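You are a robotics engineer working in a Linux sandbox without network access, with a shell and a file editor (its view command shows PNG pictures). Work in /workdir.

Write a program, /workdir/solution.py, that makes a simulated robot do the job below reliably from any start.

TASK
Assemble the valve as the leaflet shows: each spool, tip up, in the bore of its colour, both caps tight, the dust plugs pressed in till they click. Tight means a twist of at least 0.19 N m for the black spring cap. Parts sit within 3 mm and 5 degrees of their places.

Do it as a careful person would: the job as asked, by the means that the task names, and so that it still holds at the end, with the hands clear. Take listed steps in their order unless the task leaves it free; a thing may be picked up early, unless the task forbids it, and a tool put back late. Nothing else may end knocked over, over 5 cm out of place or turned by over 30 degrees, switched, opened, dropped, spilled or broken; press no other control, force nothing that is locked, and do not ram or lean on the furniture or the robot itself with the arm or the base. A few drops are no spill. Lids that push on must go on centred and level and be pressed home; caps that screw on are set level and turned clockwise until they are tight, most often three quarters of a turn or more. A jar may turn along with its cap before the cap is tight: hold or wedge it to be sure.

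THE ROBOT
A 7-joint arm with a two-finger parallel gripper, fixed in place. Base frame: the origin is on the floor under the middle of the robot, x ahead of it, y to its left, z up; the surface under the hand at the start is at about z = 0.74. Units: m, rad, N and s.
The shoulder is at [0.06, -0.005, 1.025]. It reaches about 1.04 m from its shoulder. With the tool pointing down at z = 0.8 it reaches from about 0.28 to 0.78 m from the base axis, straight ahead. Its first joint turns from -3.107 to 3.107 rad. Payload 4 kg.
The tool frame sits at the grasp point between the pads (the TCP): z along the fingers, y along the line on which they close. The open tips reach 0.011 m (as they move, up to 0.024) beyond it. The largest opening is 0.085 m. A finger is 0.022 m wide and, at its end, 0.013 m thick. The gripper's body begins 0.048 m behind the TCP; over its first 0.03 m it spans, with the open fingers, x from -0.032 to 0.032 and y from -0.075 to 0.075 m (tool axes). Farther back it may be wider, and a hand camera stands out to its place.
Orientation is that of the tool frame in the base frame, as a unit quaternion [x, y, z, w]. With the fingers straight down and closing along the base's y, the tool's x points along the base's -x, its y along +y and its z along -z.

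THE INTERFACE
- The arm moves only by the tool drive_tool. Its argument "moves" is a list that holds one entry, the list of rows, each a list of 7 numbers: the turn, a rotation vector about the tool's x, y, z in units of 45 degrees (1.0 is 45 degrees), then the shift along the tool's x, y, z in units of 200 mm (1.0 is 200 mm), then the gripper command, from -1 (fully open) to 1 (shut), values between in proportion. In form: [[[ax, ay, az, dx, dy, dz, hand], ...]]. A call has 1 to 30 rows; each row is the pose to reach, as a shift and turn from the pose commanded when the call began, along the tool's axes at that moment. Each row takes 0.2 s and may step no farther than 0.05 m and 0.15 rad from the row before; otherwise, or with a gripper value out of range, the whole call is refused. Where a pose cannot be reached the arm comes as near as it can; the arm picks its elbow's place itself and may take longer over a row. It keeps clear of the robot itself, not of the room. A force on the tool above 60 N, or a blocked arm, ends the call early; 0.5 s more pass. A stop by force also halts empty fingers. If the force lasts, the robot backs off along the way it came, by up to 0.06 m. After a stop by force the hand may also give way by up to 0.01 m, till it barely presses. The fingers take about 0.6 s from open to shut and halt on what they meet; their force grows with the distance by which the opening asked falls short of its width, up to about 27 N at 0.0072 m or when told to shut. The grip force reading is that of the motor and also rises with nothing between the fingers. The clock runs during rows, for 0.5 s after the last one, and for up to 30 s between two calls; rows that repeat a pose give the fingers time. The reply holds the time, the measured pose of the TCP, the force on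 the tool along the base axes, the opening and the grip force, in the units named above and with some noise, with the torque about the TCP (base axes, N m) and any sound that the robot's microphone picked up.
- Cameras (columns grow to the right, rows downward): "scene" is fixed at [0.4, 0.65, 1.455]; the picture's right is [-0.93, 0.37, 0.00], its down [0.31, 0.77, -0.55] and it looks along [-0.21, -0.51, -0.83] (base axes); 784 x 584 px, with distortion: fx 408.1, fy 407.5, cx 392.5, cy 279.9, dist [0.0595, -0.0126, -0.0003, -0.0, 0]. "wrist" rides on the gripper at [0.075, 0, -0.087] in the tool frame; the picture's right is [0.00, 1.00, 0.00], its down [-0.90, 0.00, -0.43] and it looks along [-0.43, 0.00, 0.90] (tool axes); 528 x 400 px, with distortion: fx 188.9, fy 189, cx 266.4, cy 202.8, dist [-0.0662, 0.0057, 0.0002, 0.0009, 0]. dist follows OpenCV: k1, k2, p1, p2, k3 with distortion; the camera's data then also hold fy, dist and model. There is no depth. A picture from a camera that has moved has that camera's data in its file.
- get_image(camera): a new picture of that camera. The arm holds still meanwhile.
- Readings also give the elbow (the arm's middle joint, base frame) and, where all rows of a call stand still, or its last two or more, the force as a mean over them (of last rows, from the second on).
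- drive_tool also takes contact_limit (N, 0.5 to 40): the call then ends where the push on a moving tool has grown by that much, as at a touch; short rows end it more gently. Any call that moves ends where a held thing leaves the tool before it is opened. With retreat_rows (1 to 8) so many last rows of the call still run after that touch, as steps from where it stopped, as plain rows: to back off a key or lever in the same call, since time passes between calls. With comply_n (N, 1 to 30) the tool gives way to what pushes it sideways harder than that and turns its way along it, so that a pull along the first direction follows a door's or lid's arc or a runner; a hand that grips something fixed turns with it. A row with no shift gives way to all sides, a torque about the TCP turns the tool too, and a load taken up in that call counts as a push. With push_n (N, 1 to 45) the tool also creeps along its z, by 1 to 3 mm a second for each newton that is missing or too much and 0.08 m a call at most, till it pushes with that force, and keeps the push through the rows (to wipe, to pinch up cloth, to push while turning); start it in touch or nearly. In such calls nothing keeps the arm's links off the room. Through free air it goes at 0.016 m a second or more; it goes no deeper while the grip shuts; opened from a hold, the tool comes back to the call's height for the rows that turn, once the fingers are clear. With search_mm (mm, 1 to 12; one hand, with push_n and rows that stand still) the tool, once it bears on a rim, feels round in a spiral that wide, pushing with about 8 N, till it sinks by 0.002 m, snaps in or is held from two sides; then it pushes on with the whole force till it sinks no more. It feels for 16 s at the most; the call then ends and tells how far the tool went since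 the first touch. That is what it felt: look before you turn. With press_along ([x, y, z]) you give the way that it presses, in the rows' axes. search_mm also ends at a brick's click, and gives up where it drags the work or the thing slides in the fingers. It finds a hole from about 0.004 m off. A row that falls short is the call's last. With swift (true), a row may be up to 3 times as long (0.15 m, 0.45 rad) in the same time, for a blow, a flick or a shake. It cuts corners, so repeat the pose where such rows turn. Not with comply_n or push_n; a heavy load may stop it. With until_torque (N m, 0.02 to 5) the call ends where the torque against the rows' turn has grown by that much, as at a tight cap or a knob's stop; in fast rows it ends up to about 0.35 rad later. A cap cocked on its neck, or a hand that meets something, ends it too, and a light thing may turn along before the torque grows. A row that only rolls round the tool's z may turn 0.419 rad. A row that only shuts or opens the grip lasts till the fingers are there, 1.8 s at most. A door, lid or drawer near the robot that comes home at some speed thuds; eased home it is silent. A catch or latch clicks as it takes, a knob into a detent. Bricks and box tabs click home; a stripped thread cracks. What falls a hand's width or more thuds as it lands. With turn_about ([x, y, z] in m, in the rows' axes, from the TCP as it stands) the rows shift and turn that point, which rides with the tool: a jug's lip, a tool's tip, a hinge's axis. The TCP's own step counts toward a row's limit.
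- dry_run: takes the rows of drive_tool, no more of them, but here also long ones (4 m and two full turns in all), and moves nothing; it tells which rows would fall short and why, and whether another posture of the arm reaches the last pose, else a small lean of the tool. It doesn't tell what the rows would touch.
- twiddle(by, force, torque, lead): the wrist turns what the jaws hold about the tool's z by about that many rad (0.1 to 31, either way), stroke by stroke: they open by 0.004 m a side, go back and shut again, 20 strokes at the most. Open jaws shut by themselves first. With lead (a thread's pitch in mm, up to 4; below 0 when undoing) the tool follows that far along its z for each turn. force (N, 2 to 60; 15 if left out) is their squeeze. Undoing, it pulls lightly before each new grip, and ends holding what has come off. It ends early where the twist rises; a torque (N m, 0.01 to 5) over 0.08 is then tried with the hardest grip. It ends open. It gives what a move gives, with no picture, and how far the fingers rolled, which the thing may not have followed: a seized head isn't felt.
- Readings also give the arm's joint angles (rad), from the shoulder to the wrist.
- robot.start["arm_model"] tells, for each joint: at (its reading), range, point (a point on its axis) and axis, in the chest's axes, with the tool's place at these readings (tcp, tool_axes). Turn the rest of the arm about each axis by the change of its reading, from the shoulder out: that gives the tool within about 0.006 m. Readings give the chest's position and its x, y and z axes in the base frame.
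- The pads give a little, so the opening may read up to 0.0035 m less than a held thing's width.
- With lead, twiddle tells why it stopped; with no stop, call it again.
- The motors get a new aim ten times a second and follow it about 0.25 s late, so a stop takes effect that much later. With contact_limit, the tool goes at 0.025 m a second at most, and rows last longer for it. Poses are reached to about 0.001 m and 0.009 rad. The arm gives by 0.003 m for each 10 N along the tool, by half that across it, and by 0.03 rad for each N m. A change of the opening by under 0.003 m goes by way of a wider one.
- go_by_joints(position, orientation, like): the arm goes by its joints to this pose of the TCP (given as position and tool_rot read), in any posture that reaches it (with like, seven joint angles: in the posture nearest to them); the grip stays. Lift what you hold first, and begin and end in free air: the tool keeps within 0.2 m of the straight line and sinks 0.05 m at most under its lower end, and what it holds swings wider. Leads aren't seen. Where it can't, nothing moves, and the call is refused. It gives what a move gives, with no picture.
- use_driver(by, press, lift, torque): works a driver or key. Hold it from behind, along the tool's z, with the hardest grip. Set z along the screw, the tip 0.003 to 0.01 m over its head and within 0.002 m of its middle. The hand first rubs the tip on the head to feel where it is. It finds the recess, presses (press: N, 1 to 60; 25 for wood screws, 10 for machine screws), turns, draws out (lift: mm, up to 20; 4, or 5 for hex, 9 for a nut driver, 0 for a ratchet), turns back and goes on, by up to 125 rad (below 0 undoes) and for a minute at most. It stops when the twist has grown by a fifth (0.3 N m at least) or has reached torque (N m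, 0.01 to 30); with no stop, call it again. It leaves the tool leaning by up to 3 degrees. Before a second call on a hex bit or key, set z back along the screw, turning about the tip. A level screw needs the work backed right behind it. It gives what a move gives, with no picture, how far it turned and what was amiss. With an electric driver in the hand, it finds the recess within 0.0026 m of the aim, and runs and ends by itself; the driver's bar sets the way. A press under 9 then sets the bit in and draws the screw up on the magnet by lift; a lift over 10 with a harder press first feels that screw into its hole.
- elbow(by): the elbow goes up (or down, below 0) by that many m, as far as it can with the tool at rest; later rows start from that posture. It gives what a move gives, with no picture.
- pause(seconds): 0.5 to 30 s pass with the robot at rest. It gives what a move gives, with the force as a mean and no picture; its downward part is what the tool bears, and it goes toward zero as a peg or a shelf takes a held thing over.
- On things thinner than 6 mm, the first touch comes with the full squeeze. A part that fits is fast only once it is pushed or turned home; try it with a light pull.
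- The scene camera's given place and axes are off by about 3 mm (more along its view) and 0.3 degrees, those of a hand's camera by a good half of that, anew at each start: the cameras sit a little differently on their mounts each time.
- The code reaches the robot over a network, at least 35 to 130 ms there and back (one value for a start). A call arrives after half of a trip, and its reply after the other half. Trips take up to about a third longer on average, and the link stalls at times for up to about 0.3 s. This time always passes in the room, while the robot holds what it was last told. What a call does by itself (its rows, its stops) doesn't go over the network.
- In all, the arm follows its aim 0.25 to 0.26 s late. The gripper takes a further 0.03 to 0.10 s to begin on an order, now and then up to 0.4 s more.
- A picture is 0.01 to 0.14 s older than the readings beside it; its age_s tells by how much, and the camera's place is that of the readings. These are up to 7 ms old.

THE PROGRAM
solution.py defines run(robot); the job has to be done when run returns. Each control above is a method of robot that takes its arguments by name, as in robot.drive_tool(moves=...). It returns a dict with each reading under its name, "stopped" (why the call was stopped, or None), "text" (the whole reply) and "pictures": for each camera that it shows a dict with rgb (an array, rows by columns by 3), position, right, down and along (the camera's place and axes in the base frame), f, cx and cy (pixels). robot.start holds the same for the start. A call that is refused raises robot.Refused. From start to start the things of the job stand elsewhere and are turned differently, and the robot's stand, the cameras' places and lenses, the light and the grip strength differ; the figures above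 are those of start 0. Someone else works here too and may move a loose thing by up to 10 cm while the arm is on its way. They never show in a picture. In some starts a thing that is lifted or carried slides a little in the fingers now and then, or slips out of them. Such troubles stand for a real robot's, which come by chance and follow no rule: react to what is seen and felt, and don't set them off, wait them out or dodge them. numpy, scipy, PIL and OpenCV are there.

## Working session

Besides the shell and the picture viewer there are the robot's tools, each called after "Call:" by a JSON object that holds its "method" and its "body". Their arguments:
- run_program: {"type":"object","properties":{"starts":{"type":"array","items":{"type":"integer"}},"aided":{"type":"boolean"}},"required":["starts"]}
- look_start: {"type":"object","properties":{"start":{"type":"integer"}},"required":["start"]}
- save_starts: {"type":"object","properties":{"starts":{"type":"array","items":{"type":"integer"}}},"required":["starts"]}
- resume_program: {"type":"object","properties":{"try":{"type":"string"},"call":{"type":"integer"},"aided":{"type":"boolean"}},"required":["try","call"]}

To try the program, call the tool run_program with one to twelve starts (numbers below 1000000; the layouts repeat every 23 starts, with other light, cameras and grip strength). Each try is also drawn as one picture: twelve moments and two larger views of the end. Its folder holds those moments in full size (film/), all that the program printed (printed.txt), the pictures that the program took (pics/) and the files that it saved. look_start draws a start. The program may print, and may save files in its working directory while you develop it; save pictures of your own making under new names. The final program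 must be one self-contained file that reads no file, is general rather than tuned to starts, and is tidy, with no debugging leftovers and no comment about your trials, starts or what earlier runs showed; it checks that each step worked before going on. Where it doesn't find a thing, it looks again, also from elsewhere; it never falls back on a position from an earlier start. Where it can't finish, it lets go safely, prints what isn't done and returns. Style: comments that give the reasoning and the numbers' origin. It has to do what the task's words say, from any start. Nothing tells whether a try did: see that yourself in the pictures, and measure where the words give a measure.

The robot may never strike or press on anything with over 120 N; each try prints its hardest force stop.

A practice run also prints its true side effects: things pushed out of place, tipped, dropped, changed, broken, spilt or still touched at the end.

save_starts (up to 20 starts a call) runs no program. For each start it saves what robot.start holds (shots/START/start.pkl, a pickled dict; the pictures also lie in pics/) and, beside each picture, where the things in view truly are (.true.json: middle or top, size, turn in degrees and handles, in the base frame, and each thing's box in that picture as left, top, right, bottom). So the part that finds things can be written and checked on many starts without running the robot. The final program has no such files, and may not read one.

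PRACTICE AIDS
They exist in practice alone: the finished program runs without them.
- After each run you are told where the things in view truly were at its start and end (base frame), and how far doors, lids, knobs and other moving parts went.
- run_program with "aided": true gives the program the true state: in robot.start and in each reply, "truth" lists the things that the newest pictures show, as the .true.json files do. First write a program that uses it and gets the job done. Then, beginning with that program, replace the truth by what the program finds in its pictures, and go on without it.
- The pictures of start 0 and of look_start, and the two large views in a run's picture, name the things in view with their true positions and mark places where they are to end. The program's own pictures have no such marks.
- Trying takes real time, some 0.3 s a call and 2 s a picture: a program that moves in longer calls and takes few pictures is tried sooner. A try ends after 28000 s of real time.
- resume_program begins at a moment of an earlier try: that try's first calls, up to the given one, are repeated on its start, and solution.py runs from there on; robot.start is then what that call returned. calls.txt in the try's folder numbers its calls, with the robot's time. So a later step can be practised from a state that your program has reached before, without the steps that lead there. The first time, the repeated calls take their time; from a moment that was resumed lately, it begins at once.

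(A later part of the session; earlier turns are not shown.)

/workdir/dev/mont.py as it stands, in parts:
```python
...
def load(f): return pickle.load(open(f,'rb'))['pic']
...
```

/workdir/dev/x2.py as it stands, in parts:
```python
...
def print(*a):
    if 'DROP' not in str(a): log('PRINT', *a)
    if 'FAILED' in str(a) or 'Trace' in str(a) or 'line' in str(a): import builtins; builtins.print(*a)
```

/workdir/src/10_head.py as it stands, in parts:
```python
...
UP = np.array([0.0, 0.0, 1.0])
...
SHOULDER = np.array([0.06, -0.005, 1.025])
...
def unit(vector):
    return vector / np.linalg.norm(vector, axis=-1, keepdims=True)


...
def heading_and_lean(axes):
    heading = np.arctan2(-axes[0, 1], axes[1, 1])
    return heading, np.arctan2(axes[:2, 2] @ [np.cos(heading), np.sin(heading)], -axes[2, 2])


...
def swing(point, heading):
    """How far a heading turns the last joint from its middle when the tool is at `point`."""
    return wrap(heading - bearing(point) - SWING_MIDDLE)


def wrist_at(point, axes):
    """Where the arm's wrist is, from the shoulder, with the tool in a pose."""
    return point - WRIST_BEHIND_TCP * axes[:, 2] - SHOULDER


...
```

```bash
cd /workdir && cat src/70_job.py
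```

```text
# ---------------------------------------------------------------------------- the job

CLEAR_HEIGHT = 0.897                # 1 cm over a cap that rests on its thread, the tallest thing here

# Places of the hand camera in the valve's frame (u, v, z), its heading against u and its lean.
# The high ones show the table; the low ones, turned a quarter apart, calibrate the camera; the
# last ones look behind the valve and toward the table's ends for a thing that is missing.
OVERVIEWS = [(0.25, 0.02, 1.11, -90, -0.05), (0.0, -0.11, 1.08, -90, -0.25), (-0.25, 0.02, 1.11, -90, -0.05)]
CLOSE_VIEWS = [(-0.07, -0.05, 0.99, 15, 0), (-0.02, 0.0, 0.97, -55, 0),
               (0.02, 0.07, 0.99, -125, 0), (0.06, -0.05, 0.98, -195, 0)]
SIDE_VIEWS = [(-0.15, -0.03, 0.99, 0, 0.35), (0.15, -0.03, 0.99, -180, 0.35)]
MORE_VIEWS = [[(-0.10, 0.12, 1.08, -90, -0.3), (0.10, 0.12, 1.08, -90, -0.3)],
              [(0.38, -0.05, 1.06, -45, 0), (0.25, -0.15, 1.04, -135, -0.2)],
              [(-0.25, -0.15, 1.04, -45, -0.2), (-0.38, -0.05, 1.06, -135, 0)]]

CAP_ROLL = 6 * np.pi                # a cap sinks by 6 mm on its 2 mm thread
CAP_TORQUE = 0.3                    # the 0.19 N m asked for, and a margin for rubbing and noise

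# The leaflet's steps in its order.
STEPS = [(SPOOLS[colour], bore, f"the {colour} bore") for colour, bore in BORES.items()] \
    + [(kind, bore, f"the {colour} bore") for kind in (RING, SPRING, CAP) for colour, bore in BORES.items()] \
    + [(PLUG, port, f"port {number}") for number, port in enumerate(PORTS, 1)]


class Job:
    def __init__(self, robot):
        self.robot, self.arm = robot, Arm(robot)
        self.mount = np.zeros(6)
        self.bench = None
        self.held = None            # the part in the fingers, in the tool's frame
        self.failed = []            # grips that didn't work
        origin, axes = View(robot.start["pictures"]["wrist"]).given
        tcp, tool = self.arm.pose()
        self.camera_place, self.camera_axes = (origin - tcp) @ tool, tool.T @ axes

    # ---- looking

    def look(self):
        """A picture from the hand; the tool's pose in it follows from the camera's."""
        view = View(self.robot.get_image(camera="wrist")["pictures"]["wrist"], self.mount)
        axes = view.given[1] @ self.camera_axes.T
        view.hold(view.given[0] - axes @ self.camera_place, axes, self.arm.reply["grip_width"])
        view.reading = self.arm.pose()
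        return view

    def look_from(self, valve, u, v, z, heading, lean):
        heading = valve.yaw + valve.side * np.radians(heading)
        camera = valve.place(u, v, z)
        heading -= swing(camera, heading) - np.clip(swing(camera, heading), -SWING_LIMIT, SWING_LIMIT)
        self.go(camera - tool_axes(heading, lean) @ self.camera_place, heading, lean)
        return self.look()

    def find_valve(self):
        """The valve by its painted rings: in the start's pictures, else in a sweep over the table."""
        score, valve = max((spot_valve(View(picture)) for picture in self.robot.start["pictures"].values()),
                           key=lambda found: found[0])
        for direction in np.radians([45, 10, -25, -60, 80]):
            if score > 0.06:
                return valve
            place = at_height(SHOULDER, 1.08) + 0.5 * np.array([np.cos(direction), np.sin(direction), 0])
            self.go(place, direction + SWING_MIDDLE, -0.4)
            score, valve = spot_valve(self.look())
        raise Trouble("the valve is nowhere in sight")

    def match_readings(self, views):
        """The readings and the camera's places differ by a level shift; turning the hand shows it."""
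        terms = np.concatenate([np.hstack([view.reading[1], -np.eye(3)[:, :2]]) for view in views])
        gaps = np.concatenate([view.given[0] - view.reading[0] for view in views])
        solution = np.linalg.lstsq(terms, gaps, rcond=None)[0]
        self.camera_place, self.arm.offset = solution[:3], at_height(solution[3:], 0.0)
        self.camera_axes = Rotation.from_matrix(
            [view.reading[1].T @ view.given[1] for view in views]).mean().as_matrix()

    def survey(self):
        """Find the valve, calibrate the hand camera on it, and chart the table."""
        self.arm.set_opening(FULL_OPENING)
        valve = self.find_valve()
        views = [self.look_from(valve, *OVERVIEWS[0])]
        self.arm.reply = self.robot.elbow(by=0.2)
        views += [self.look_from(valve, *place) for place in OVERVIEWS[1:]]
        valve = spot_valve(views[1])[1] or valve
        views += [self.look_from(valve, *place) for place in CLOSE_VIEWS]
        self.match_readings(views)
        # The mount is good to 2 mm and 0.2 degrees.  The ports tell which way round the valve is.
        spread = [0.002] * 3 + [0.003] * 3 + [0.01, 0.01, 0.05]
        valve, mount, _ = max((fit_valve(views[3:], Valve(valve.middle, valve.yaw, side), self.mount, spread)
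                               for side in (1, -1)), key=lambda fit: fit[2])
        valve, self.mount, match = fit_valve(views, valve, mount, spread)
        if match < 0.7:
            raise Trouble("the valve's rings and ports don't show clearly")
        self.bench = Bench(valve)
        self.bench.chart(views)
        self.bench.search(views)

    def seek(self, kind):
        """Look over the whole table, from more and more places, till none of the kind is missing."""
        self.arm.opening = FULL_OPENING
        views = []
        for places in [OVERVIEWS] + MORE_VIEWS:
            views += [self.look_from(self.bench.valve, *place) for place in places]
            self.bench.update(views)
            if self.bench.missing(kind) <= 0:
                return

    # ---- taking and setting down

    def go(self, point, heading, lean):
        """Travel to a pose, high enough for the hand and what hangs from it to pass over everything."""
        hang = 0.025
        if self.held:
            ends = self.held.foot, self.held.at(self.held.kind.height)
            turning = abs(lean - heading_and_lean(self.arm.aim_axes)[1]) > 0.2
            hang = max(hang, *np.linalg.norm(ends, axis=1)) + turning * self.held.kind.radius
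        start, way = at_height(self.arm.aim, CLEAR_HEIGHT), at_height(point - self.arm.aim, 0.0)
        if self.bench and crosses(self.bench.leaflet, start, way[None], 1.0, 0.05)[0]:
            hang += TABLE_Z + LEAFLET[2] + 0.03 - CLEAR_HEIGHT
        self.arm.travel(point, heading, lean, CLEAR_HEIGHT + hang)

    def choose(self, kind):
        """The part to take next and its grip, if any: one of that kind, or what hems such a one in."""
        bench = self.bench
        if bench.missing(kind) > 0:
            self.seek(kind)
        parts = sorted((part for part in bench.loose if part.kind is kind),
                       key=lambda part: (not part.upright(), apart(part.foot, bench.valve.middle)))
        neighbours = [other for part in parts for other in bench.loose
                      if other.kind.round and other.kind is not kind
                      and box_distance(other.box(), part.middle) < part.kind.radius + 0.04]
        for part in parts + sorted(neighbours, key=lambda other: -other.bottom()):
            covered = any(other.kind.round and other.bottom() > part.bottom() + 0.004
                          and apart(other.middle, part.middle) < other.kind.radius + part.kind.radius
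                          for other in bench.loose)
            grip = None if covered else plan_grip(part, bench.obstacles(part), self.failed)
            if grip and grip.room > 0:
                return part, grip
        if not parts:
            raise Trouble("it is nowhere in sight")
        return parts[0], None

    def sweep(self, part):
        """Push a part that has no room round it out into the open, slowly, so that it doesn't roll on."""
        arm, plan = self.arm, plan_sweep(part, self.bench)
        if not plan:
            raise Trouble("there is no room for the fingers round it")
        start, heading, lean, end = plan
        arm.opening = 0.0
        self.go(at_height(start, max(CLEAR_HEIGHT, start[2] + 0.05)), heading, lean)
        arm.centre(arm.aim, tolerance=0.001, tries=1)
        if arm.plumb(start, contact_limit=6):
            arm.line(end, step=0.004, rest=3, contact_limit=8)
            arm.line(arm.aim + 0.004 * unit(start - end))
        self.rise()
        self.bench.loose.remove(part)

    def take(self, part, grip):
        """Grip a loose part and lift it.  False if it isn't as planned for, seen from nearer."""
        arm, bench = self.arm, self.bench
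        arm.opening = grip.opening
        point, heading = grip.point, grip.heading
        self.go(at_height(point, max(CLEAR_HEIGHT, point[2] + 0.05)), heading, grip.lean)
        for height in (0.045, 0.0):
            view = self.look()
            before, part = part, bench.examine(view, part)
            bench.update([view], but=part)
            if not part or apart(part.middle, before.middle) > 0.005 or part.axis @ before.axis < 0.98:
                return False
            spin = np.arcsin(np.cross(before.axis, part.axis)[2]) if part.lying() else 0.0
            point, heading = part.middle + turn(spin * UP) @ (point - before.middle), heading + spin
            axes = tool_axes(heading, grip.lean)
            if room_for_hand(point, axes, grip.opening, bench.obstacles(part)) < min(grip.room, 0.002) - 0.002:
                return False
            arm.centre(within_reach(at_height(point, arm.aim[2]), axes), axes=axes, tolerance=0.001, tries=1)
            if not (arm.plumb(point + max(height, 0.012) * UP, rest=3 * (height > 0), contact_limit=6)
                    and (height or arm.line(point, step=0.004, contact_limit=6))):
                self.failed.append(grip)
                raise Trouble("the hand touched something on its way down")
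        arm.centre(point, tolerance=0.0008, tries=2)
        width, usual = arm.set_opening(0.0), HOLDS[part.kind].width
        if abs(width - usual + 0.001) > (0.003 if part.upright() else 0.007):
            arm.set_opening(grip.opening)
            self.failed.append(grip)
            raise Trouble(f"the fingers shut to {width * 1000:.0f} mm, not {usual * 1000:.0f}")
        bench.loose.remove(part)
        # Shutting centres the part between the pads, and squares a lying one to them.
        held = part.relative_to(*arm.pose())
        square = turn(np.cross(held.axis, unit(held.axis * [1, 0, 1])))
        self.held, arm.gripped = Part(part.kind, held.foot * [1, 0, 1], square @ held.axes), width
        arm.plumb(arm.aim + 0.03 * UP, step=0.006)
        return True

    def fetch(self, kind):
        """Get a part of the kind into the fingers, upright and held firmly enough to be fitted."""
        for _ in range(8):
            part, grip = self.choose(kind)
            if not grip:
                self.sweep(part)
            elif self.take(part, grip):
                # A leaning pad covers too little of a ring to keep it level on the spool.
                if part.kind is kind and part.upright() and not (kind is RING and abs(grip.lean) > 0.17):
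                    return
                self.park()
        raise Trouble("it couldn't be taken upright")

    def follow_slide(self):
        """See how far the held part has slid down between the pads."""
        view = self.look()
        part = self.held.carried(view.tcp, view.tool)
        stays = fit_part([view], part, [0.0004, 0.0004, 0, 0, 0, 0])
        slid = max((fit_part([view], part.raised(-slide), [0.0004, 0.0004, 0.003, 0, 0, 0])
                    for slide in np.arange(0, 0.016, 0.004)), key=lambda fit: fit.match)
        if slid.match > max(stays.match + 0.1, 0.45):
            self.held = part.raised(slid.foot[2] - part.foot[2]).relative_to(view.tcp, view.tool)

    def held_now(self):
        return self.held.carried(*self.arm.pose())

    def lower(self, z, step, force):
        """Lower the held part till its lowest point is at z.  False if it meets something first."""
        return self.arm.line(self.arm.aim + (z - self.held_now().bottom()) * UP, step=step, contact_limit=force)

    def let_go(self, opening):
        """Open the fingers and rise clear; returns the part as it stood in them."""
        part, self.held = self.held_now(), None
        self.arm.set_opening(opening)
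        self.rise()
        return part

    def rise(self):
        """Take the open fingers straight up from round a part."""
        arm = self.arm
        arm.plumb(arm.aim + 0.03 * UP, step=0.008)
        arm.plumb(at_height(arm.aim, max(CLEAR_HEIGHT + 0.025, arm.aim[2] + 0.005)), step=0.025, rest=2)

    def park(self):
        """Set the held part down on free table, upright if its grip allows."""
        grip = plan_parking(self.held, self.bench, self.arm.aim)
        if not grip:
            raise Trouble("there is no free place to set it down")
        self.go(grip.point + 0.04 * UP, grip.heading, grip.lean)
        self.follow_slide()
        if self.lower(TABLE_Z + 0.008, 0.005, 4):
            self.lower(TABLE_Z - 0.004, 0.001, 2.5)
        part = self.let_go(grip.opening)
        self.bench.loose.append(part.raised(TABLE_Z - part.bottom()))

    # ---- fitting

    def is_home(self):
        """Whether the held part is within 2 mm of its seat; if it seems short, it may have slid."""
        home = SEATS[self.held.kind].home
        if self.held_now().foot[2] > home + 0.002:
            self.arm.ease()
            self.follow_slide()
        return self.held_now().foot[2] <= home + 0.002

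    def fit(self, place):
        """Feed the held part into its place, let it go, and see that it is there."""
        arm, bench, kind = self.arm, self.bench, self.held.kind
        rim, home, push = SEATS[kind]
        seat = bench.valve.place(*place, home)
        grip = plan_placing(self.held, seat, bench.obstacles())
        if not grip or grip.room < 0:
            raise Trouble("the hand, holding it so, has no room at the valve")
        for _ in range(3):
            self.go(grip.point + (rim - home + 0.025) * UP, grip.heading, grip.lean)
            self.follow_slide()
            arm.centre(at_height(seat, rim + 0.003), self.held.foot)
            arm.heard = ""
            # Slowly past the rim and onto the seat, since a stop takes effect a quarter second late.
            if self.lower(rim - 0.003, 0.0015, 3) and self.lower(home + 0.003, 0.004, push):
                self.lower(home - 0.004, 0.001, push if kind is PLUG else 3)
            if not self.is_home() or (kind is PLUG and not arm.heard):
                arm.feel_down(max(push + 5, 10))
            if self.is_home():
                break
            arm.plumb(arm.aim + (rim + 0.025 - self.held_now().foot[2]) * UP, step=0.006, rest=2)
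        else:
            raise Trouble("it stops short of its seat")
        self.let_go(grip.opening)
        self.inspect(Part(kind, seat))

    def inspect(self, part):
        """See that a part sits at its place: from where the hand is and, in doubt, from two sides."""
        bench = self.bench
        blockers = [other.box() for other in bench.fitted]
        for places in (None, SIDE_VIEWS):
            views = [self.look_from(bench.valve, *place) for place in places] if places else [self.look()]
            fits = [fit_part(views, part.raised(lift), [0.0007, 0.0007, 0.003, 0, 0, 0], blockers)
                    for lift in (0, 0.006, 0.012)]
            seen = max(fits, key=lambda fit: fit.match + 0.1 * (fit is fits[0]))
            if seen.match > (0.35 if places else 0.5) and seen.foot[2] < part.foot[2] + 0.0025:
                bench.fitted.append(part)
                return
        raise Trouble("it isn't seen at its seat")

    def tighten(self):
        """Screw down the cap that rests on its thread, with the hand upright on the bore's axis."""
        arm, bench = self.arm, self.bench
        cap = bench.fitted.pop()
        bench.loose.append(cap)     # till it is tight
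        point = cap.at(HOLDS[CAP].heights[0] + tip_reach(HOLDS[CAP].width))
        opening = arm.opening = HOLDS[CAP].width + 0.012
        self.go(at_height(point, CLEAR_HEIGHT + 0.025), bearing(point) + SWING_MIDDLE, 0.0)
        arm.centre(at_height(point, arm.aim[2]), tolerance=0.001, tries=1)
        if not arm.plumb(point, contact_limit=6):
            raise Trouble("the hand touched it on the way down")
        arm.centre(point, tolerance=0.0005)
        rolled, tight = 0.0, False
        for _ in range(3):
            arm.take_over(self.robot.twiddle(by=CAP_ROLL + 4, force=25, torque=CAP_TORQUE, lead=2))
            rolled += abs(arm.reply["fingers rolled"])
            tight = "torque asked for" in (arm.reply["stopped"] or "")
            if tight or rolled > 2 * CAP_ROLL:
                break
        # One that binds a turn early or never is cocked on its neck: it comes off to be set anew.
        screwed = tight and rolled > CAP_ROLL - 2 * np.pi
        if not screwed:
            arm.take_over(self.robot.twiddle(by=-min(rolled + 4, 31), force=25, lead=-2))
        arm.set_opening(opening)
        self.rise()
        if not screwed:
            raise Trouble(f"it {'bound' if tight else 'was still loose'} after {rolled / (2 * np.pi):.1f} turns")
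        bench.loose.remove(cap)
        bench.fitted.append(cap)

    # ---- the whole

    def regroup(self, kind):
        """After a trouble: empty the hand, raise it, and see where everything is now."""
        if self.held and self.arm.gripped:
            self.park()
            return
        self.held = None
        self.rise()
        self.seek(kind)

    def step(self, kind, place):
        for attempt in range(6):
            try:
                if attempt:
                    self.regroup(kind)
                self.fetch(kind)
                self.fit(place)
                if kind is CAP:
                    self.tighten()
                return
            except Trouble as trouble:
                print(f"{kind.name}: {trouble}")
        raise Trouble(f"the {kind.name} couldn't be fitted")

    def run(self):
        steps = list(STEPS)
        try:
            self.survey()
            while steps:
                self.step(*steps[0][:2])
                steps.pop(0)
        except Trouble as trouble:
            print(f"Stopped: {trouble}.  Not done:", ", ".join(f"{kind.name} at {name}" for kind, _, name in steps))


def run(robot):
    Job(robot).run()
```

```bash
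cd /workdir && cat dev/wrap.py dev/x2.py dev/ed.py dev/ep.py dev/raw.sh dev/lib.py dev/t17.py dev/t18.py dev/t9.py dev/lay.py build.sh
```

```text
# ======== dev logging (never in the final file)
import pickle, traceback, functools, time as _time
np.set_printoptions(suppress=True, precision=2, linewidth=200)
_LOG = []; _N = [0]; _J = [None]; _DEPTH = [0]
def log(*a):
    j = _J[0]
    _LOG.append(f"{j.arm.reply['clock'] if j else 0:6.1f} " + ' '.join(str(x) for x in a))
def _fmt(x):
    if isinstance(x, Part): return f"<{x.kind.name} {x.foot*1e3} ax{x.axis[:2]*1e3} m{x.match:.2f} s{x.seen:.2f}>"
    if isinstance(x, Kind): return x.name
    if isinstance(x, View): return f"pic{getattr(x,'n','')}"
    if isinstance(x, Valve): return f"<valve {x.middle[:2]*1e3} {np.degrees(x.yaw):.2f}>"
    if isinstance(x, Grip): return f"<grip {x.point*1e3} sw{np.degrees(swing(x.point,x.heading)):.0f} lean{np.degrees(x.lean):.1f} op{x.opening*1e3:.0f} room{x.room*1e3:.1f}>"
    if isinstance(x, np.ndarray): return str(x*1e3) if x.size < 7 else '..'
    if isinstance(x, (float, np.floating)): return f"{x:.4f}"
    if isinstance(x, (tuple, list)): return '(' + ','.join(_fmt(y) for y in x[:8] if not isinstance(y, Box)) + ')'
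    return str(x)[:60] if isinstance(x, (int, bool, str, np.bool_, type(None))) else ''
def _wrap(owner, name, enter=False):
    f = getattr(owner, name, None) if owner else globals().get(name)
    if f is None: return
    def g(*a, **k):
        if enter: log('>>', name, *[_fmt(x) for x in a])
        try: r = f(*a, **k)
        except Exception as e:
            log('!!', name, repr(e)); raise
        if r is not None or not enter: log('  ', name, '->', _fmt(r))
        return r
    setattr(owner, name, g) if owner else globals().__setitem__(name, g)
class _Robot:
    def __init__(s, r): s._r = r; s.start = r.start; s.Refused = r.Refused; s.truth = r.start.get('truth'); s.pic = None
    def __getattr__(s, name):
        def call(**k):
            r = getattr(s._r, name)(**k)
            if r.get('truth'): s.truth = r['truth']
            if name == 'get_image': s.pic = list(r['pictures'].values())[0]
            elif name != 'drive_tool': log(name, k, '|', r['stopped'], '|', _extra(r), r.get('position'))
            return r
        return call
def _extra(r):
    known = ('clock','position','tool_rot','wrist_force','torque','grip_width','grip_force','joint','elbow','chest','stopped','mean force','truth')
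    return ' | '.join(l for l in r['text'].split('\n') if not l.startswith(known))[:400]
_drive = Arm.drive
def _d(self, poses, **k):
    ok = _drive(self, poses, **k); j = _J[0]; p, R = self.pose(); r = self.reply
    ft = ''
    if j and j.held is not None and getattr(j, 'target', None) is not None and apart(p, j.target) < 0.07:
        h = turn(heading_and_lean(R)[0] * UP); ft = f"foot{(j.held.carried(p, R).foot - j.target) @ h * 1e3} Fh{self.force() @ h}"
    log(f"     d{len(poses)}", k or '', f"z{p[2]:.4f} err{(p-poses[-1][0])*1e3 if poses else ''}" , ft or f"F{self.force()}", f"w{r['grip_width']}", (r['stopped'] or '')[:50], _extra(r))
    return ok
Arm.drive = _d
_look = Job.look
def _l(self):
    v = _look(self); v.n = _N[0]; _N[0] += 1; log('   pic', v.n)
    pickle.dump({'pic': self.robot.pic, 'r': self.arm.reply, 'truth': self.robot.truth, 'mount': self.mount, 'tool': (v.tcp, v.tool),
                 'held': None if self.held is None else (self.held.kind.name, self.held.foot, self.held.axes),
                 'valve': self.bench and (self.bench.valve.middle, self.bench.valve.yaw), 'leaflet': self.bench and [tuple(b) for b in self.bench.leaflet],
                 'loose': self.bench and [(p.kind.name, p.foot, p.axes) for p in self.bench.loose],
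                 'fitted': self.bench and [(p.kind.name, p.foot, p.axes) for p in self.bench.fitted]}, open(f'{v.n:03d}.pkl', 'wb'))
    return v
Job.look = _l
for _n in ('plan_grip', 'plan_placing', 'fit_valve', 'plan_sweep', 'plan_parking'): _wrap(None, _n)
for _n in [n for n in vars(Job) if not n.startswith('_') and n not in ('look', 'look_from', 'held_now', 'run', 'rise', 'go')]:
    _wrap(Job, _n, enter=_n not in ('measure',))
_fit = Job.fit
def _f(self, place):
    self.target = self.bench.valve.place(*place, SEATS[self.held.kind].home); return _fit(self, place)
Job.fit = _f
_fs = Job.follow_slide
def _fs2(self):
    h = self.held; _fs(self)
    if self.held is not h: log('   SLID', (self.held.foot - h.foot) * 1e3)
Job.follow_slide = _fs2
_wrap(Bench, 'examine')
_search = Bench.search
def _s(self, views):
    before = list(self.loose); _search(self, views)
    for p in self.loose:
        if p not in before: log('   found', _fmt(p))
    m = [k.name for k in STOCK if self.missing(k) > 0]
    if m: log('   missing', m)
Bench.search = _s
_init = Job.__init__
def _i(self, robot): _init(self, robot); _J[0] = self
Job.__init__ = _i
_run = run
def run(robot):
    t = _time.time(); c = _time.process_time(); R = _Robot(robot)
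    try: _run(R)
    except Exception:
        log(traceback.format_exc()); print(traceback.format_exc()[-700:])
    finally:
        log('real', round(_time.time() - t), 'cpu', round(_time.process_time() - c))
        open('log.txt', 'w').write('\n'.join(_LOG))

# ---- practice: let parts fall on the way to the valve
import random
_rng = random.Random()
_X = {'armed': False, 'done': set()}
_fit0 = Job.fit
def _fitx(self, place):
    if not _X['done']: _rng.seed(int(abs(self.bench.valve.middle[0]) * 1e7))
    key = (self.held.kind.name, place)
    _X['armed'] = key not in _X['done'] and _rng.random() < DROP.get(self.held.kind.colour, 0); _X['done'].add(key)
    return _fit0(self, place)
Job.fit = _fitx
DROP = {'blue': .6, 'yellow': .6, 'orange': .35, 'green': .45, 'black': .6, 'red': .35}
_drive0 = Arm.drive
def _drivex(self, poses, **k):
    if not _X['armed']: return _drive0(self, poses, **k)
    _X['armed'] = False
    poses = poses[:30]; n = _rng.randrange(max(1, len(poses) - 5))
    cmd = [1.0] * n + [1 - 2 * (self.gripped + .012) / FULL_OPENING] * 4
    rows = [[*(turn_between(self.aim_axes, a) / (np.pi / 4)).tolist(), *(self.aim_axes.T @ (p - self.aim) / 0.2).tolist(), c] for (p, a), c in zip(poses, cmd)]
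    self.take_over(self.robot.drive_tool(moves=[rows])); self.gripped = None
    log('DROP', n, len(poses), self.aim * 1e3)
    raise Trouble('DROP')
Arm.drive = _drivex
_step0 = Job.step
def _stepx(self, kind, place):
    try: _step0(self, kind, place)
    except Trouble as e:
        print('FAILED', e); log('FAILED', kind.name)
        self.bench.fitted.append(Part(kind, self.bench.valve.place(*place, SEATS[kind].home)))
        for p in self.bench.loose[::-1]:
            if self.bench.missing(kind) < 0 and p.kind is kind: self.bench.loose.remove(p)
Job.step = _stepx
def print(*a):
    if 'DROP' not in str(a): log('PRINT', *a)
    if 'FAILED' in str(a) or 'Trace' in str(a) or 'line' in str(a): import builtins; builtins.print(*a)
def sub(f,a,b,n=1):
    s=open(f).read(); assert s.count(a)>=1,(f,a); open(f,'w').write(s.replace(a,b,n))
def cut(f,a,b,new):
    s=open(f).read(); i=s.index(a); j=s.index(b,i) if b else len(s); open(f,'w').write(s[:i]+new+s[j:])
H,V,F,VA,B,A,P,J,W=['src/10_head.py','src/20_view.py','src/30_fit.py','src/40_valve.py','src/45_bench.py','src/50_arm.py','src/60_plan.py','src/70_job.py','dev/wrap.py']
# usage: ep.py run start [t0 t1] : compact episodes; with truth of the step's kind when it changes
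import sys,re,pickle,numpy as np
r,s=int(sys.argv[1]),sys.argv[2]; t0,t1=(float(sys.argv[3]),float(sys.argv[4])) if sys.argv[3:] else (0,1e9)
d=f'runs/{r:03d}_start{s}'; out=[]; kind=''; last={}; cur=[]; bad=False
def flush():
    global cur,bad
    if bad or sys.argv[3:]: print(' '.join(cur))
    cur=[]; bad=False
def rnd(x): return re.sub(r'(\d+)\.\d*',r'\1',re.sub(r'\s+',' ',x)).replace('[ ','[').replace(' ]',']')
seen=set()
for l in open(d+'/log.txt'):
    try: t=float(l.split()[0])
    except: continue
    x=l[7:].strip()
    if x.startswith('>> step'):
        flush(); kind=x[8:].split('(')[0].strip(); seen=set()
        if t0<=t<=t1: cur=[f'\n{t:.0f} {kind.upper()}:']
        continue
    if not t0<=t<=t1: continue
    if x.startswith('pic'):
        n=int(x.split()[1]); T=pickle.load(open(f'{d}/{n:03d}.pkl','rb'))['truth']; T=T['things'] if isinstance(T,dict) else T or []
        col={'blue':'blu','yellow':'yel','wiper':'ora','dust':'red'}.get(kind.split()[0] if kind else '','bla' if 'cap' in kind else 'gre')
        for q in T:
            if q['name'][:3]==col and q['centre'][2]<.87:
                key=(round(q['centre'][0],2),round(q['centre'][1],2),q['tilt']>20)
                if not any(abs(key[0]-k[0])+abs(key[1]-k[1])<.015 and k[2]==key[2] for k in seen):
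                    seen.add(key)
                    if bad: cur.append(f"(T{n} {q['centre'][0]*1e3:.0f},{q['centre'][1]*1e3:.0f},{q['centre'][2]*1e3:.0f} t{q['tilt']})")
    elif x.startswith('DROP'): bad=True; cur.append('DROP'+rnd(x[x.index('['):]))
    elif x.startswith('found') and bad: m=re.match(r'found <(.*?) \[(.*?)\] ax\[(.*?)\] (m\S+)',x); cur.append(f"found[{m[1][-4:]} {rnd(m[2]).strip()} {'L' if np.hypot(*map(float,m[3].split()))>400 else 'U'} {m[4]}]")
    elif x.startswith('>> take') and bad: m=re.search(r'(sw\S+) (lean\S+) \S+ (room\S+)>',x); cur.append(f"{t:.0f}take({x.split('<')[1].split('[')[0].strip()[-4:]},{rnd(m[2])},{rnd(m[3])})")
    elif x.startswith('take -> False') and bad: cur.append('no')
    elif x.startswith('>> park'): cur.append('PARK')
    elif x.startswith('>> sweep'): cur.append(f'{t:.0f}SWEEP')
    elif x.startswith('>> seek') and bad: cur.append('seek')
    elif x.startswith('>> fit ') and bad: cur.append('FIT')
    elif x.startswith('FAILED'): cur.append('FAILED'); bad=True
    elif x.startswith('!!') and x.split()[1] in('take','fit','choose','park','sweep','tighten','seek') and 'DROP' not in x: bad=True; cur.append('!'+x.split("Trouble(")[-1][1:36].replace(' ','_'))
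flush()
#!/bin/bash
awk -v a=$3 -v b=$4 '$1>=a && $1<=b' /workdir/runs/$(printf %03d $((10#$1)))_start$2/log.txt | sed -E "s/\{'push_n.*\} / PUSH /; s/\{'contact_limit': ([0-9.]+)\}/cl\1/; s/ +/ /g; s/stopped in row/row/; s/\[ /[/g; s/([0-9]{3})\.[0-9]* /\1 /g" | grep -v ">> \(choose\|lower\|follow\|is_home\|let_go\|fetch\)\|-> True\|!! fetch\|choose ->" | cut -c1-${5:-150}
import glob,pickle,sys,time,json
sys.path.insert(0,'/workdir/dev')
exec(''.join(open(f).read() for f in sorted(glob.glob('/workdir/src/*.py'))))
from mont import mont
np.set_printoptions(suppress=True,precision=2,linewidth=200)
def mkview(f,mount=None):
    d=pickle.load(open(f,'rb')); r=d['r']; p=np.array(r['position']); R=Rotation.from_quat(r['tool_rot']).as_matrix()
    v=View(d['pic'],d.get('mount',mount) if mount is None else mount); v.hold(*d.get('tool',(p,R)),r['grip_width']); v.d=d; v.dir=f.rsplit('/',1)[0]; v.raw=d['pic']['rgb']; v.truth=d.get('truth') or r.get('truth'); v.tcp=p; v.R=R; v.r=r; return v
def crop(v,centre,half,sc,pts=(),text=''):
    c=np.round(centre).astype(int); im=cv2.copyMakeBorder(np.ascontiguousarray(v.raw[:,:,::-1]),300,300,300,300,0); c=np.clip(c,[half-300]*2,[828-half,700-half])
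    im=cv2.resize(im[c[1]+300-half:c[1]+300+half,c[0]+300-half:c[0]+300+half],None,fx=sc,fy=sc,interpolation=cv2.INTER_CUBIC)
    for P,col in pts:
        for p in P:
            if np.all(np.isfinite(p)): cv2.circle(im,tuple(int(x*16) for x in (p-c+half+.5)*sc-.5),14,col,-1,cv2.LINE_AA,4)
    cv2.putText(im,text,(2,12),0,.4,(0,255,255)); return im
def drawpart(v,part,half=40,sc=4,text='',blockers=(),dots=True):
    pl,n=silhouette(v,part); px=v.project(pl); ok=v.shows(pl,blockers); o=v.edges(px,n,part.kind.colour,2)
    return crop(v,px.mean(0),half,sc,[(px[ok],(255,255,0)),((px+o[:,None]*n)[ok],(255,0,255))] if dots else [],text)
# offline search on given pictures: t17.py run:start:pics kindname
exec(open('dev/lib.py').read())
KINDS={k.name:k for k in STOCK}
def things(v): return v.truth['things'] if isinstance(v.truth,dict) else v.truth
def bench_of(v):
    D=v.d; b=Bench(Valve(*D['valve'])); b.chart([mkview(f'{v.dir}/{i:03d}.pkl',D['mount']) for i in range(7)])
    b.loose=[Part(KINDS[a],f,c) for a,f,c in D['loose']]; b.fitted=[Part(KINDS[a],f,c) for a,f,c in D['fitted']]; return b
def fp(p): return f"{p.kind.name} mid{p.middle*1e3} tilt{np.degrees(np.arccos(p.axis[2].clip(-1,1))):.0f} az{np.degrees(np.arctan2(p.axis[1],p.axis[0])):.0f} m{p.match:.2f} s{p.seen:.2f}"
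if __name__=='__main__':
  for a in sys.argv[1:]:
    r,s,ns,kn=a.split(':'); V=[mkview(f'runs/{int(r):03d}_start{s}/{int(n):03d}.pkl') for n in ns.split(',')]; b=bench_of(V[-1])
    kind=[k for k in STOCK if kn in k.name][0]; b.loose=[p for p in b.loose if p.kind is not kind]; t=time.time()
    print(a,'truth',[(t['centre'],t['tilt'],t['yaw']) for t in things(V[-1]) if kind.colour in t['name'] and 'rack' not in t['name']])
    for place,yaw in b.candidates(V,kind)[:4]: print('  cand',place*1e3,fp(b.identify(V,kind,place,yaw)),'%.1fs'%(time.time()-t))
    if kind is CAP:
        b.search(V); p=[p for p in b.loose if p.kind is CAP and p.lying()]
        if p: t=time.time(); print(plan_sweep(p[0],b),time.time()-t)
# offline: first seek after each drop/slip/sweep, compared with truth
exec(open('dev/t17.py').read().split("if __name__")[0])
from multiprocessing import Pool
import re
def episodes(d):
    L=open(d+'/log.txt').read().split('\n'); kind=None; out=[]; fresh=False
    for i,l in enumerate(L):
        if 'DROP' in l or 'slipped' in l or '>> sweep' in l: fresh=True
        if '>> seek' in l and fresh:
            fresh=False; kind=l.split('>> seek')[1].strip(); ns=[int(x.split()[-1]) for x in L[i:i+16] if ' pic ' in x][:3]
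            if len(ns)==3: out.append((d,kind,ns))
    return out
def one(e):
    d,kn,ns=e; kind=KINDS[kn]; V=[mkview(f'{d}/{n:03d}.pkl') for n in ns]; b=bench_of(V[0]); T=[]
    for v in V[::-1]:
        for t in things(v):
            if kind.colour in t['name'] and 'rack' not in t['name'] and all(apart(t['centre'],o['centre'])>.012 for o in T): T.append(t)
    known=[p for p in b.loose+b.fitted if p.kind is kind]; T=[t for t in T if all(apart(t['centre'],p.middle)>.01 for p in known) and t['centre'][2]>.7]
    before=list(b.loose); t0=time.time(); b.missing=lambda k,m=b.missing: m(k) if k is kind else 0; b.search(V); new=[p for p in b.loose if p not in before]
    if not T and not new: return None
    o=f"{d[5:8]}:{d[14:]}:{','.join(map(str,ns))}:{kind.name.split()[0] if kind.colour in BORES else kind.name.split()[-1]}"
    if not new: return o+f" MISS {[(t['centre'],t['tilt']) for t in T]}"
    p=new[0]
    if not T: return o+' FALSE '+fp(p)
    t=min(T,key=lambda t:apart(t['centre'],p.middle)); err=np.linalg.norm(p.middle-t['centre'])*1e3; tilt=np.degrees(np.arccos(p.axis[2].clip(-1,1))); dt=abs(tilt-t['tilt'])
    if kind in(RING,SPRING): dt=min(dt,abs(180-tilt-t['tilt']))
    return o+(f" BAD e{err:.0f} true {t['centre']} t{t['tilt']} got {fp(p)} {len(T)}" if err>3.5 or dt>8 else f" ok t{t['tilt']} m{p.match:.2f} {time.time()-t0:.0f}s")
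if __name__=='__main__':
    E=[e for r in sys.argv[1:] for d in sorted(glob.glob(f'runs/{int(r):03d}_start*')) for e in episodes(d)[:14]]
    with Pool(2) as P: R=[r for r in P.map(one,E,1) if r]
    print(len(R)); print('\n'.join(r for r in R if ' ok ' not in r)); print(' | '.join(r.split(':')[-1].replace(' ok','') for r in R if ' ok ' in r))
exec(open('dev/lib.py').read())
import lay
KN={'red':PLUG,'ora':RING,'gre':SPRING,'bla':CAP,'blu':SPOOLS['blue'],'yel':SPOOLS['yellow'],'dus':RACK,'gra':PALLET}
C=pickle.load(open('dev/cal012.pkl','rb'))

for L in (map(int,sys.argv[1:]) if sys.argv[1:] else range(23)):
    if L in C: _,mid,yaw,_,T=C[L]
    else:
        _,b,y=lay.V[L]; mid=(b+y)/2; yaw=np.round(np.arctan2(*(y-b)[::-1])/(np.pi/4))*np.pi/4; T=lay.things(L)
    b=Bench(Valve(mid,yaw)); o=''; t0=time.time()
    for t in T:
        k=KN.get(t['name'][:3])
        if k and t['tilt']<5 and all(apart(p.foot,t['centre'])>.003 for p in b.loose): b.loose.append(Part(k,[*t['centre'][:2],t['foot_top_z'][0]],turn(np.radians(t['yaw'])*UP)))
        if t['name']=='leaflet':
            R=turn(np.radians(t['yaw'])*UP); b.leaflet=[span_box((-0.22,-0.005,0),(0.22,0.12,.328),at_height(t['centre'],.74)+R@[0,-.0925,0],R@turn([-np.arctan2(*LEAFLET[1:]),0,0]))]
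    for k in (SPOOLS['blue'],SPOOLS['yellow'],RING,SPRING,CAP,PLUG):
        for p in [p for p in b.loose if p.kind is k]:
            g=plan_grip(p,b.obstacles(p)); b.loose.remove(p)
            if g is None: o+=f' {k.name}: NONE r={apart(p.foot,SHOULDER):.3f}'
            elif g.lean or g.room<.006: o+=f' | {k.name} r{apart(p.foot,SHOULDER):.2f} lean{np.degrees(g.lean):.0f} sw{np.degrees(swing(g.point,g.heading)):.0f} room{g.room*1e3:.1f}'
            if k.colour in BORES: b.fitted.append(Part(k,b.valve.place(*BORES[k.colour],.761)))
    print(L,'%.0fs'%(time.time()-t0),o)
    if sys.argv[1:]:
        for t in T: print('   ',t['name'],b.valve.local(np.array(t['centre']))*1e3,t['yaw']-round(np.degrees(b.valve.yaw)))
import sys,json,pickle,glob; sys.path.insert(0,'dev')
import numpy as np,cv2
V=pickle.load(open('dev/valves.pkl','rb'))
def things(L):
    T={}
    for s in (L,L+23):
        for f in glob.glob(f'shots/{s}/pics/*.true.json'):
            for t in json.load(open(f))['things']: T[(t['name'],tuple(t['centre']))]=t
    return list(T.values())
if __name__=='__main__':
  im=np.full((750,1600,3),255,np.uint8); P=lambda u,v:(int(800+u*1500),int(400-v*1500))
  cv2.rectangle(im,P(-.075,.031),P(.075,-.079),(0,0,0)); cv2.rectangle(im,P(-.099,.015),P(.099,-.062),(0,0,0))
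  col={'red':(0,0,220),'ora':(0,140,255),'gre':(0,150,0),'bla':(0,0,0),'blu':(255,0,0),'yel':(0,200,200)}
  for L in range(23):
    _,b,y=V[L]; m=(b+y)/2; a=np.round(np.arctan2(*(y-b)[::-1])/(np.pi/4))*np.pi/4; u=np.array([np.cos(a),np.sin(a)]); v=np.array([-u[1],u[0]]); T=things(L); o=[]
    for t in T:
        c=np.array(t['centre'][:2])-m; c=(c@u,c@v)
        if t['name'][:3] in col: cv2.circle(im,P(*c),int(t['size'][0]*750),col[t['name'][:3]],1,cv2.LINE_AA); cv2.putText(im,str(L),(P(*c)[0]-8,P(*c)[1]+4),0,.4,col[t['name'][:3]])
        r=np.hypot(t['centre'][0]-.06,t['centre'][1])
        if r>0.70: o.append(f"{t['name'].split()[0]}:{r:.3f}")
    sh=np.array([.06,0])-m; cv2.drawMarker(im,P(sh@u,max(sh@v,-.22)),(128,128,128))
    print(L,len(T),'bore r %.3f'%max(np.hypot(*(b-[.06,0])),np.hypot(*(y-[.06,0]))),' '.join(o))
  cv2.imwrite('view/a.png',im)
#!/bin/sh
cd /workdir; if [ "$1" = final ]; then cat src/*.py > solution.py; else cat src/*.py dev/wrap.py $1 > solution.py; fi; python3 -m py_compile solution.py && wc -l solution.py
```

View /workdir/start0/pics/000_scene.png

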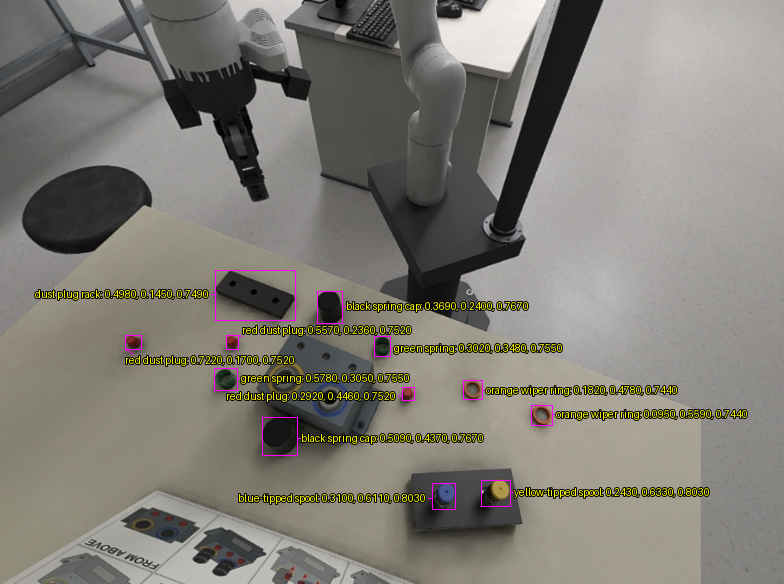

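```bash
cd /workdir && cat > dev/t20.py <<'EOF'
exec(open('dev/lib.py').read())
def swivel(r):
    p=np.array(r['position']); R=Rotation.from_quat(r['tool_rot']).as_matrix(); w=wrist_at(p,R); e=np.array(r['elbow'])-SHOULDER
    a=unit(w); side=unit(np.cross(UP,a)); up=np.cross(a,side)
    return np.degrees(np.arctan2(e@side,e@up)), np.hypot(e@side,e@up)
for a in sys.argv[1:]:
    r,s=a.split(':'); o=[]
    for f in sorted(glob.glob(f'runs/{int(r):03d}_start{s}/*.pkl'))[::int(3)]:
        d=pickle.load(open(f,'rb'))['r']; p=np.array(d['position']); R=Rotation.from_quat(d['tool_rot']).as_matrix(); h,l=heading_and_lean(R)
        o.append(f"{swivel(d)[0]:.0f}"+(f"(s{np.degrees(swing(p,h)):.0f},l{np.degrees(l):.0f})" if abs(l)>.45 else ''))
    print(a,' '.join(o))
EOF
python3 dev/t20.py 15:0 15:2 15:5 15:11 16:6 16:13 16:19; grep -h "out of reach" runs/016_start*/log.txt | grep " d[0-9]" | cut -c1-330 | head -8
```

```text
15:0 -3 -25 9 -8 -14 -12 -9 -8 -8 -6 -8 -6 -7 -13 -14 -16 -18 -22 -25 -27 -28
15:2 16 -19 17 -1 -7 -6 -4 -2 -4 -12 -11 -7 -6 -8 -5 -5 -7 -7
15:5 19 -6 28 8 4 -1 14 -4 4 4 -2 2 2 -2 2 4 2 4 -3
15:11 -17 -33 3 -14 -17 -12 -12 -13 -21 -21 -16 -22 -19 0 3 2 -0 -6(s-58,l48) -8
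16:6 1 -26 4 -15 -23 -11 -4 -32 -26 -24 -21 -34 -22 -25 11 4 -2 -4 -12 -10 -5
16:13 18 -12 22 7 -2 -13(s-62,l-35) 18 21 20 27 14 13 11 15 10 8 8 2 3 -1 -6 -1 -8 -12 -4 -15 -20 -8 -22 -23 -11 -27 -27 -12 -30 -29 -14 -32 -31 -16 -31 -30 -15 -33 -32 -15 -29 -15 -22 -35 -17 -30 -30 -36 -7 -5 -5(s-44,l35) -0 -10 -3 -3 -13 -18 -15 -6 -20 -12(s58,l53) -24(s30,l-35) 34(s-77,l-34) 8 0 -29 -39(s77,l-35) 4 -8 -2 -3 -2 -3 -3 -4 -4 -5 -4 -5 -5 -6 -7 -7 -7 -8 -7 -8 -8 -9 -9 -9 -9 -10 -10 -10 -11 -10 -12 -11 -12 -12
16:19 -34 -44 -17 -36 -7(s-76,l35) -74 -77 -75 -65 -72 -69 -72 -59 -70 -68 -49 -61 -37(s-60,l-50) -22 -27 -31 -86(s54,l-28) -66(s-30,l35) -75 -97(s76,l-35)
1118.2      d40  z0.9590 err[ 28.68  -3.52 139.22] F[ 0.1 -0.8 -0.6] w0.0432  out of reach, approached as far as the arm can: row 24 (row 24: joint 6 at its end (1 is at the shoulder); short by 0.003 m and 0.105 rad)
1120.9      d19  z0.9615 err[ 26.58  -4.32 141.72] F[ 0.2  0.5 -1.3] w0.0432  out of reach, approached as far as the arm can: row 2 (row 2: joint 6 at its end (1 is at the shoulder); short by 0.002 m and 0.07 rad)
1123.8      d19  z0.9630 err[ 25.18  -3.32 143.22] F[ 0.8  1.2 -1.5] w0.0432  out of reach, approached as far as the arm can: row 2 (row 2: joint 6 at its end (1 is at the shoulder); short by 0.003 m and 0.07 rad)
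1126.5      d19  z0.9627 err[ 23.18  -3.52 142.92] F[-0.5  0.6 -1.3] w0.0432  out of reach, approached as far as the arm can: row 2 (row 2: joint 6 at its end (1 is at the shoulder); short by 0.002 m and 0.052 rad)
1129.7      d19  z0.9616 err[ 19.08  -4.92 141.82] F[ 0.3 -0.6 -0.3] w0.0432  out of reach, approached as far as the arm can: row 3 (row 3: joint 6 at its end (1 is at the shoulder); short by 0.003 m and 0.105 rad)
1263.9      d18  z0.9141 err[ 0.53  0.82 17.1 ] F[0.6 0.  0.4] w0.0373  out of reach, approached as far as the arm can: row 14 (row 14: joint 6 at its end (1 is at the shoulder); short by 0.011 m and 0.035 rad)
1264.9      d4  z0.9214 err[ -0.2  -1.5 -22.7] F[ 0.8  0.8 -0.3] w0.0373  out of reach, approached as far as the arm can: row 2 (row 2: joint 6 at its end (1 is at the shoulder); short by 0.008 m and 0.0 rad)
 164.0      d40  z0.9802 err[ -0.78  -3.2  130.47] F[-0.1 -0.2 -2.2] w0.0218  out of reach, approached as far as the arm can: row 1 (row 1: joint 6 at its end (1 is at the shoulder); short by 0.002 m and 0.07 rad)
```

```bash
cd /workdir && python3 -c "
import pickle,numpy as np
d=pickle.load(open('shots/0/start.pkl','rb')); print(d.keys()); import pprint; pprint.pprint(d['arm_model'],width=200)
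"; grep -l dry_run dev/*.py runs/*/printed.txt runs/*/log.txt 2>/dev/null | head
```

```text
dict_keys(['stopped', 'text', 'clock', 'position', 'tool_rot', 'wrist_force', 'torque', 'grip_width', 'grip_force', 'joint angles', 'elbow', 'chest position', 'chest axes', 'pictures', 'arm_model'])
{'at': [0.06702, 0.27367, -0.56531, 1.46293, 0.14643, 1.4474, 2.50839],
 'axis': [[0.0, 0.0, 1.0], [-0.0669, 0.9978, 0.0], [-0.2696, -0.0181, -0.9628], [-0.571, 0.8081, 0.1447], [-0.7999, -0.5873, 0.1232], [-0.5918, 0.8061, -0.0001], [0.0, 0.0001, 1.0]],
 'point': [[0.06, 0.0, -0.1284], [0.0604, -0.0054, 0.0], [0.1175, -0.0079, 0.2026], [0.1706, 0.001, 0.406], [0.3337, 0.1286, 0.3813], [0.4183, 0.191, 0.3682], [0.4182, 0.1911, 0.2008]],
 'range': [[-3.05433, 3.05433], [-2.19911, 2.19911], [-3.05433, 3.05433], [0.03491, 2.53073], [-3.05433, 3.05433], [-2.04204, 2.04204], [-3.05433, 3.05433]],
 'slides': [False, False, False, False, False, False, False],
 'tcp': [0.4182, 0.1911, 0.0587],
 'tool_axes': [[-1.0, -0.0002, 0.0], [-0.0002, 1.0, -0.0001], [0.0, -0.0001, -1.0]]}
dev/e3.py
```

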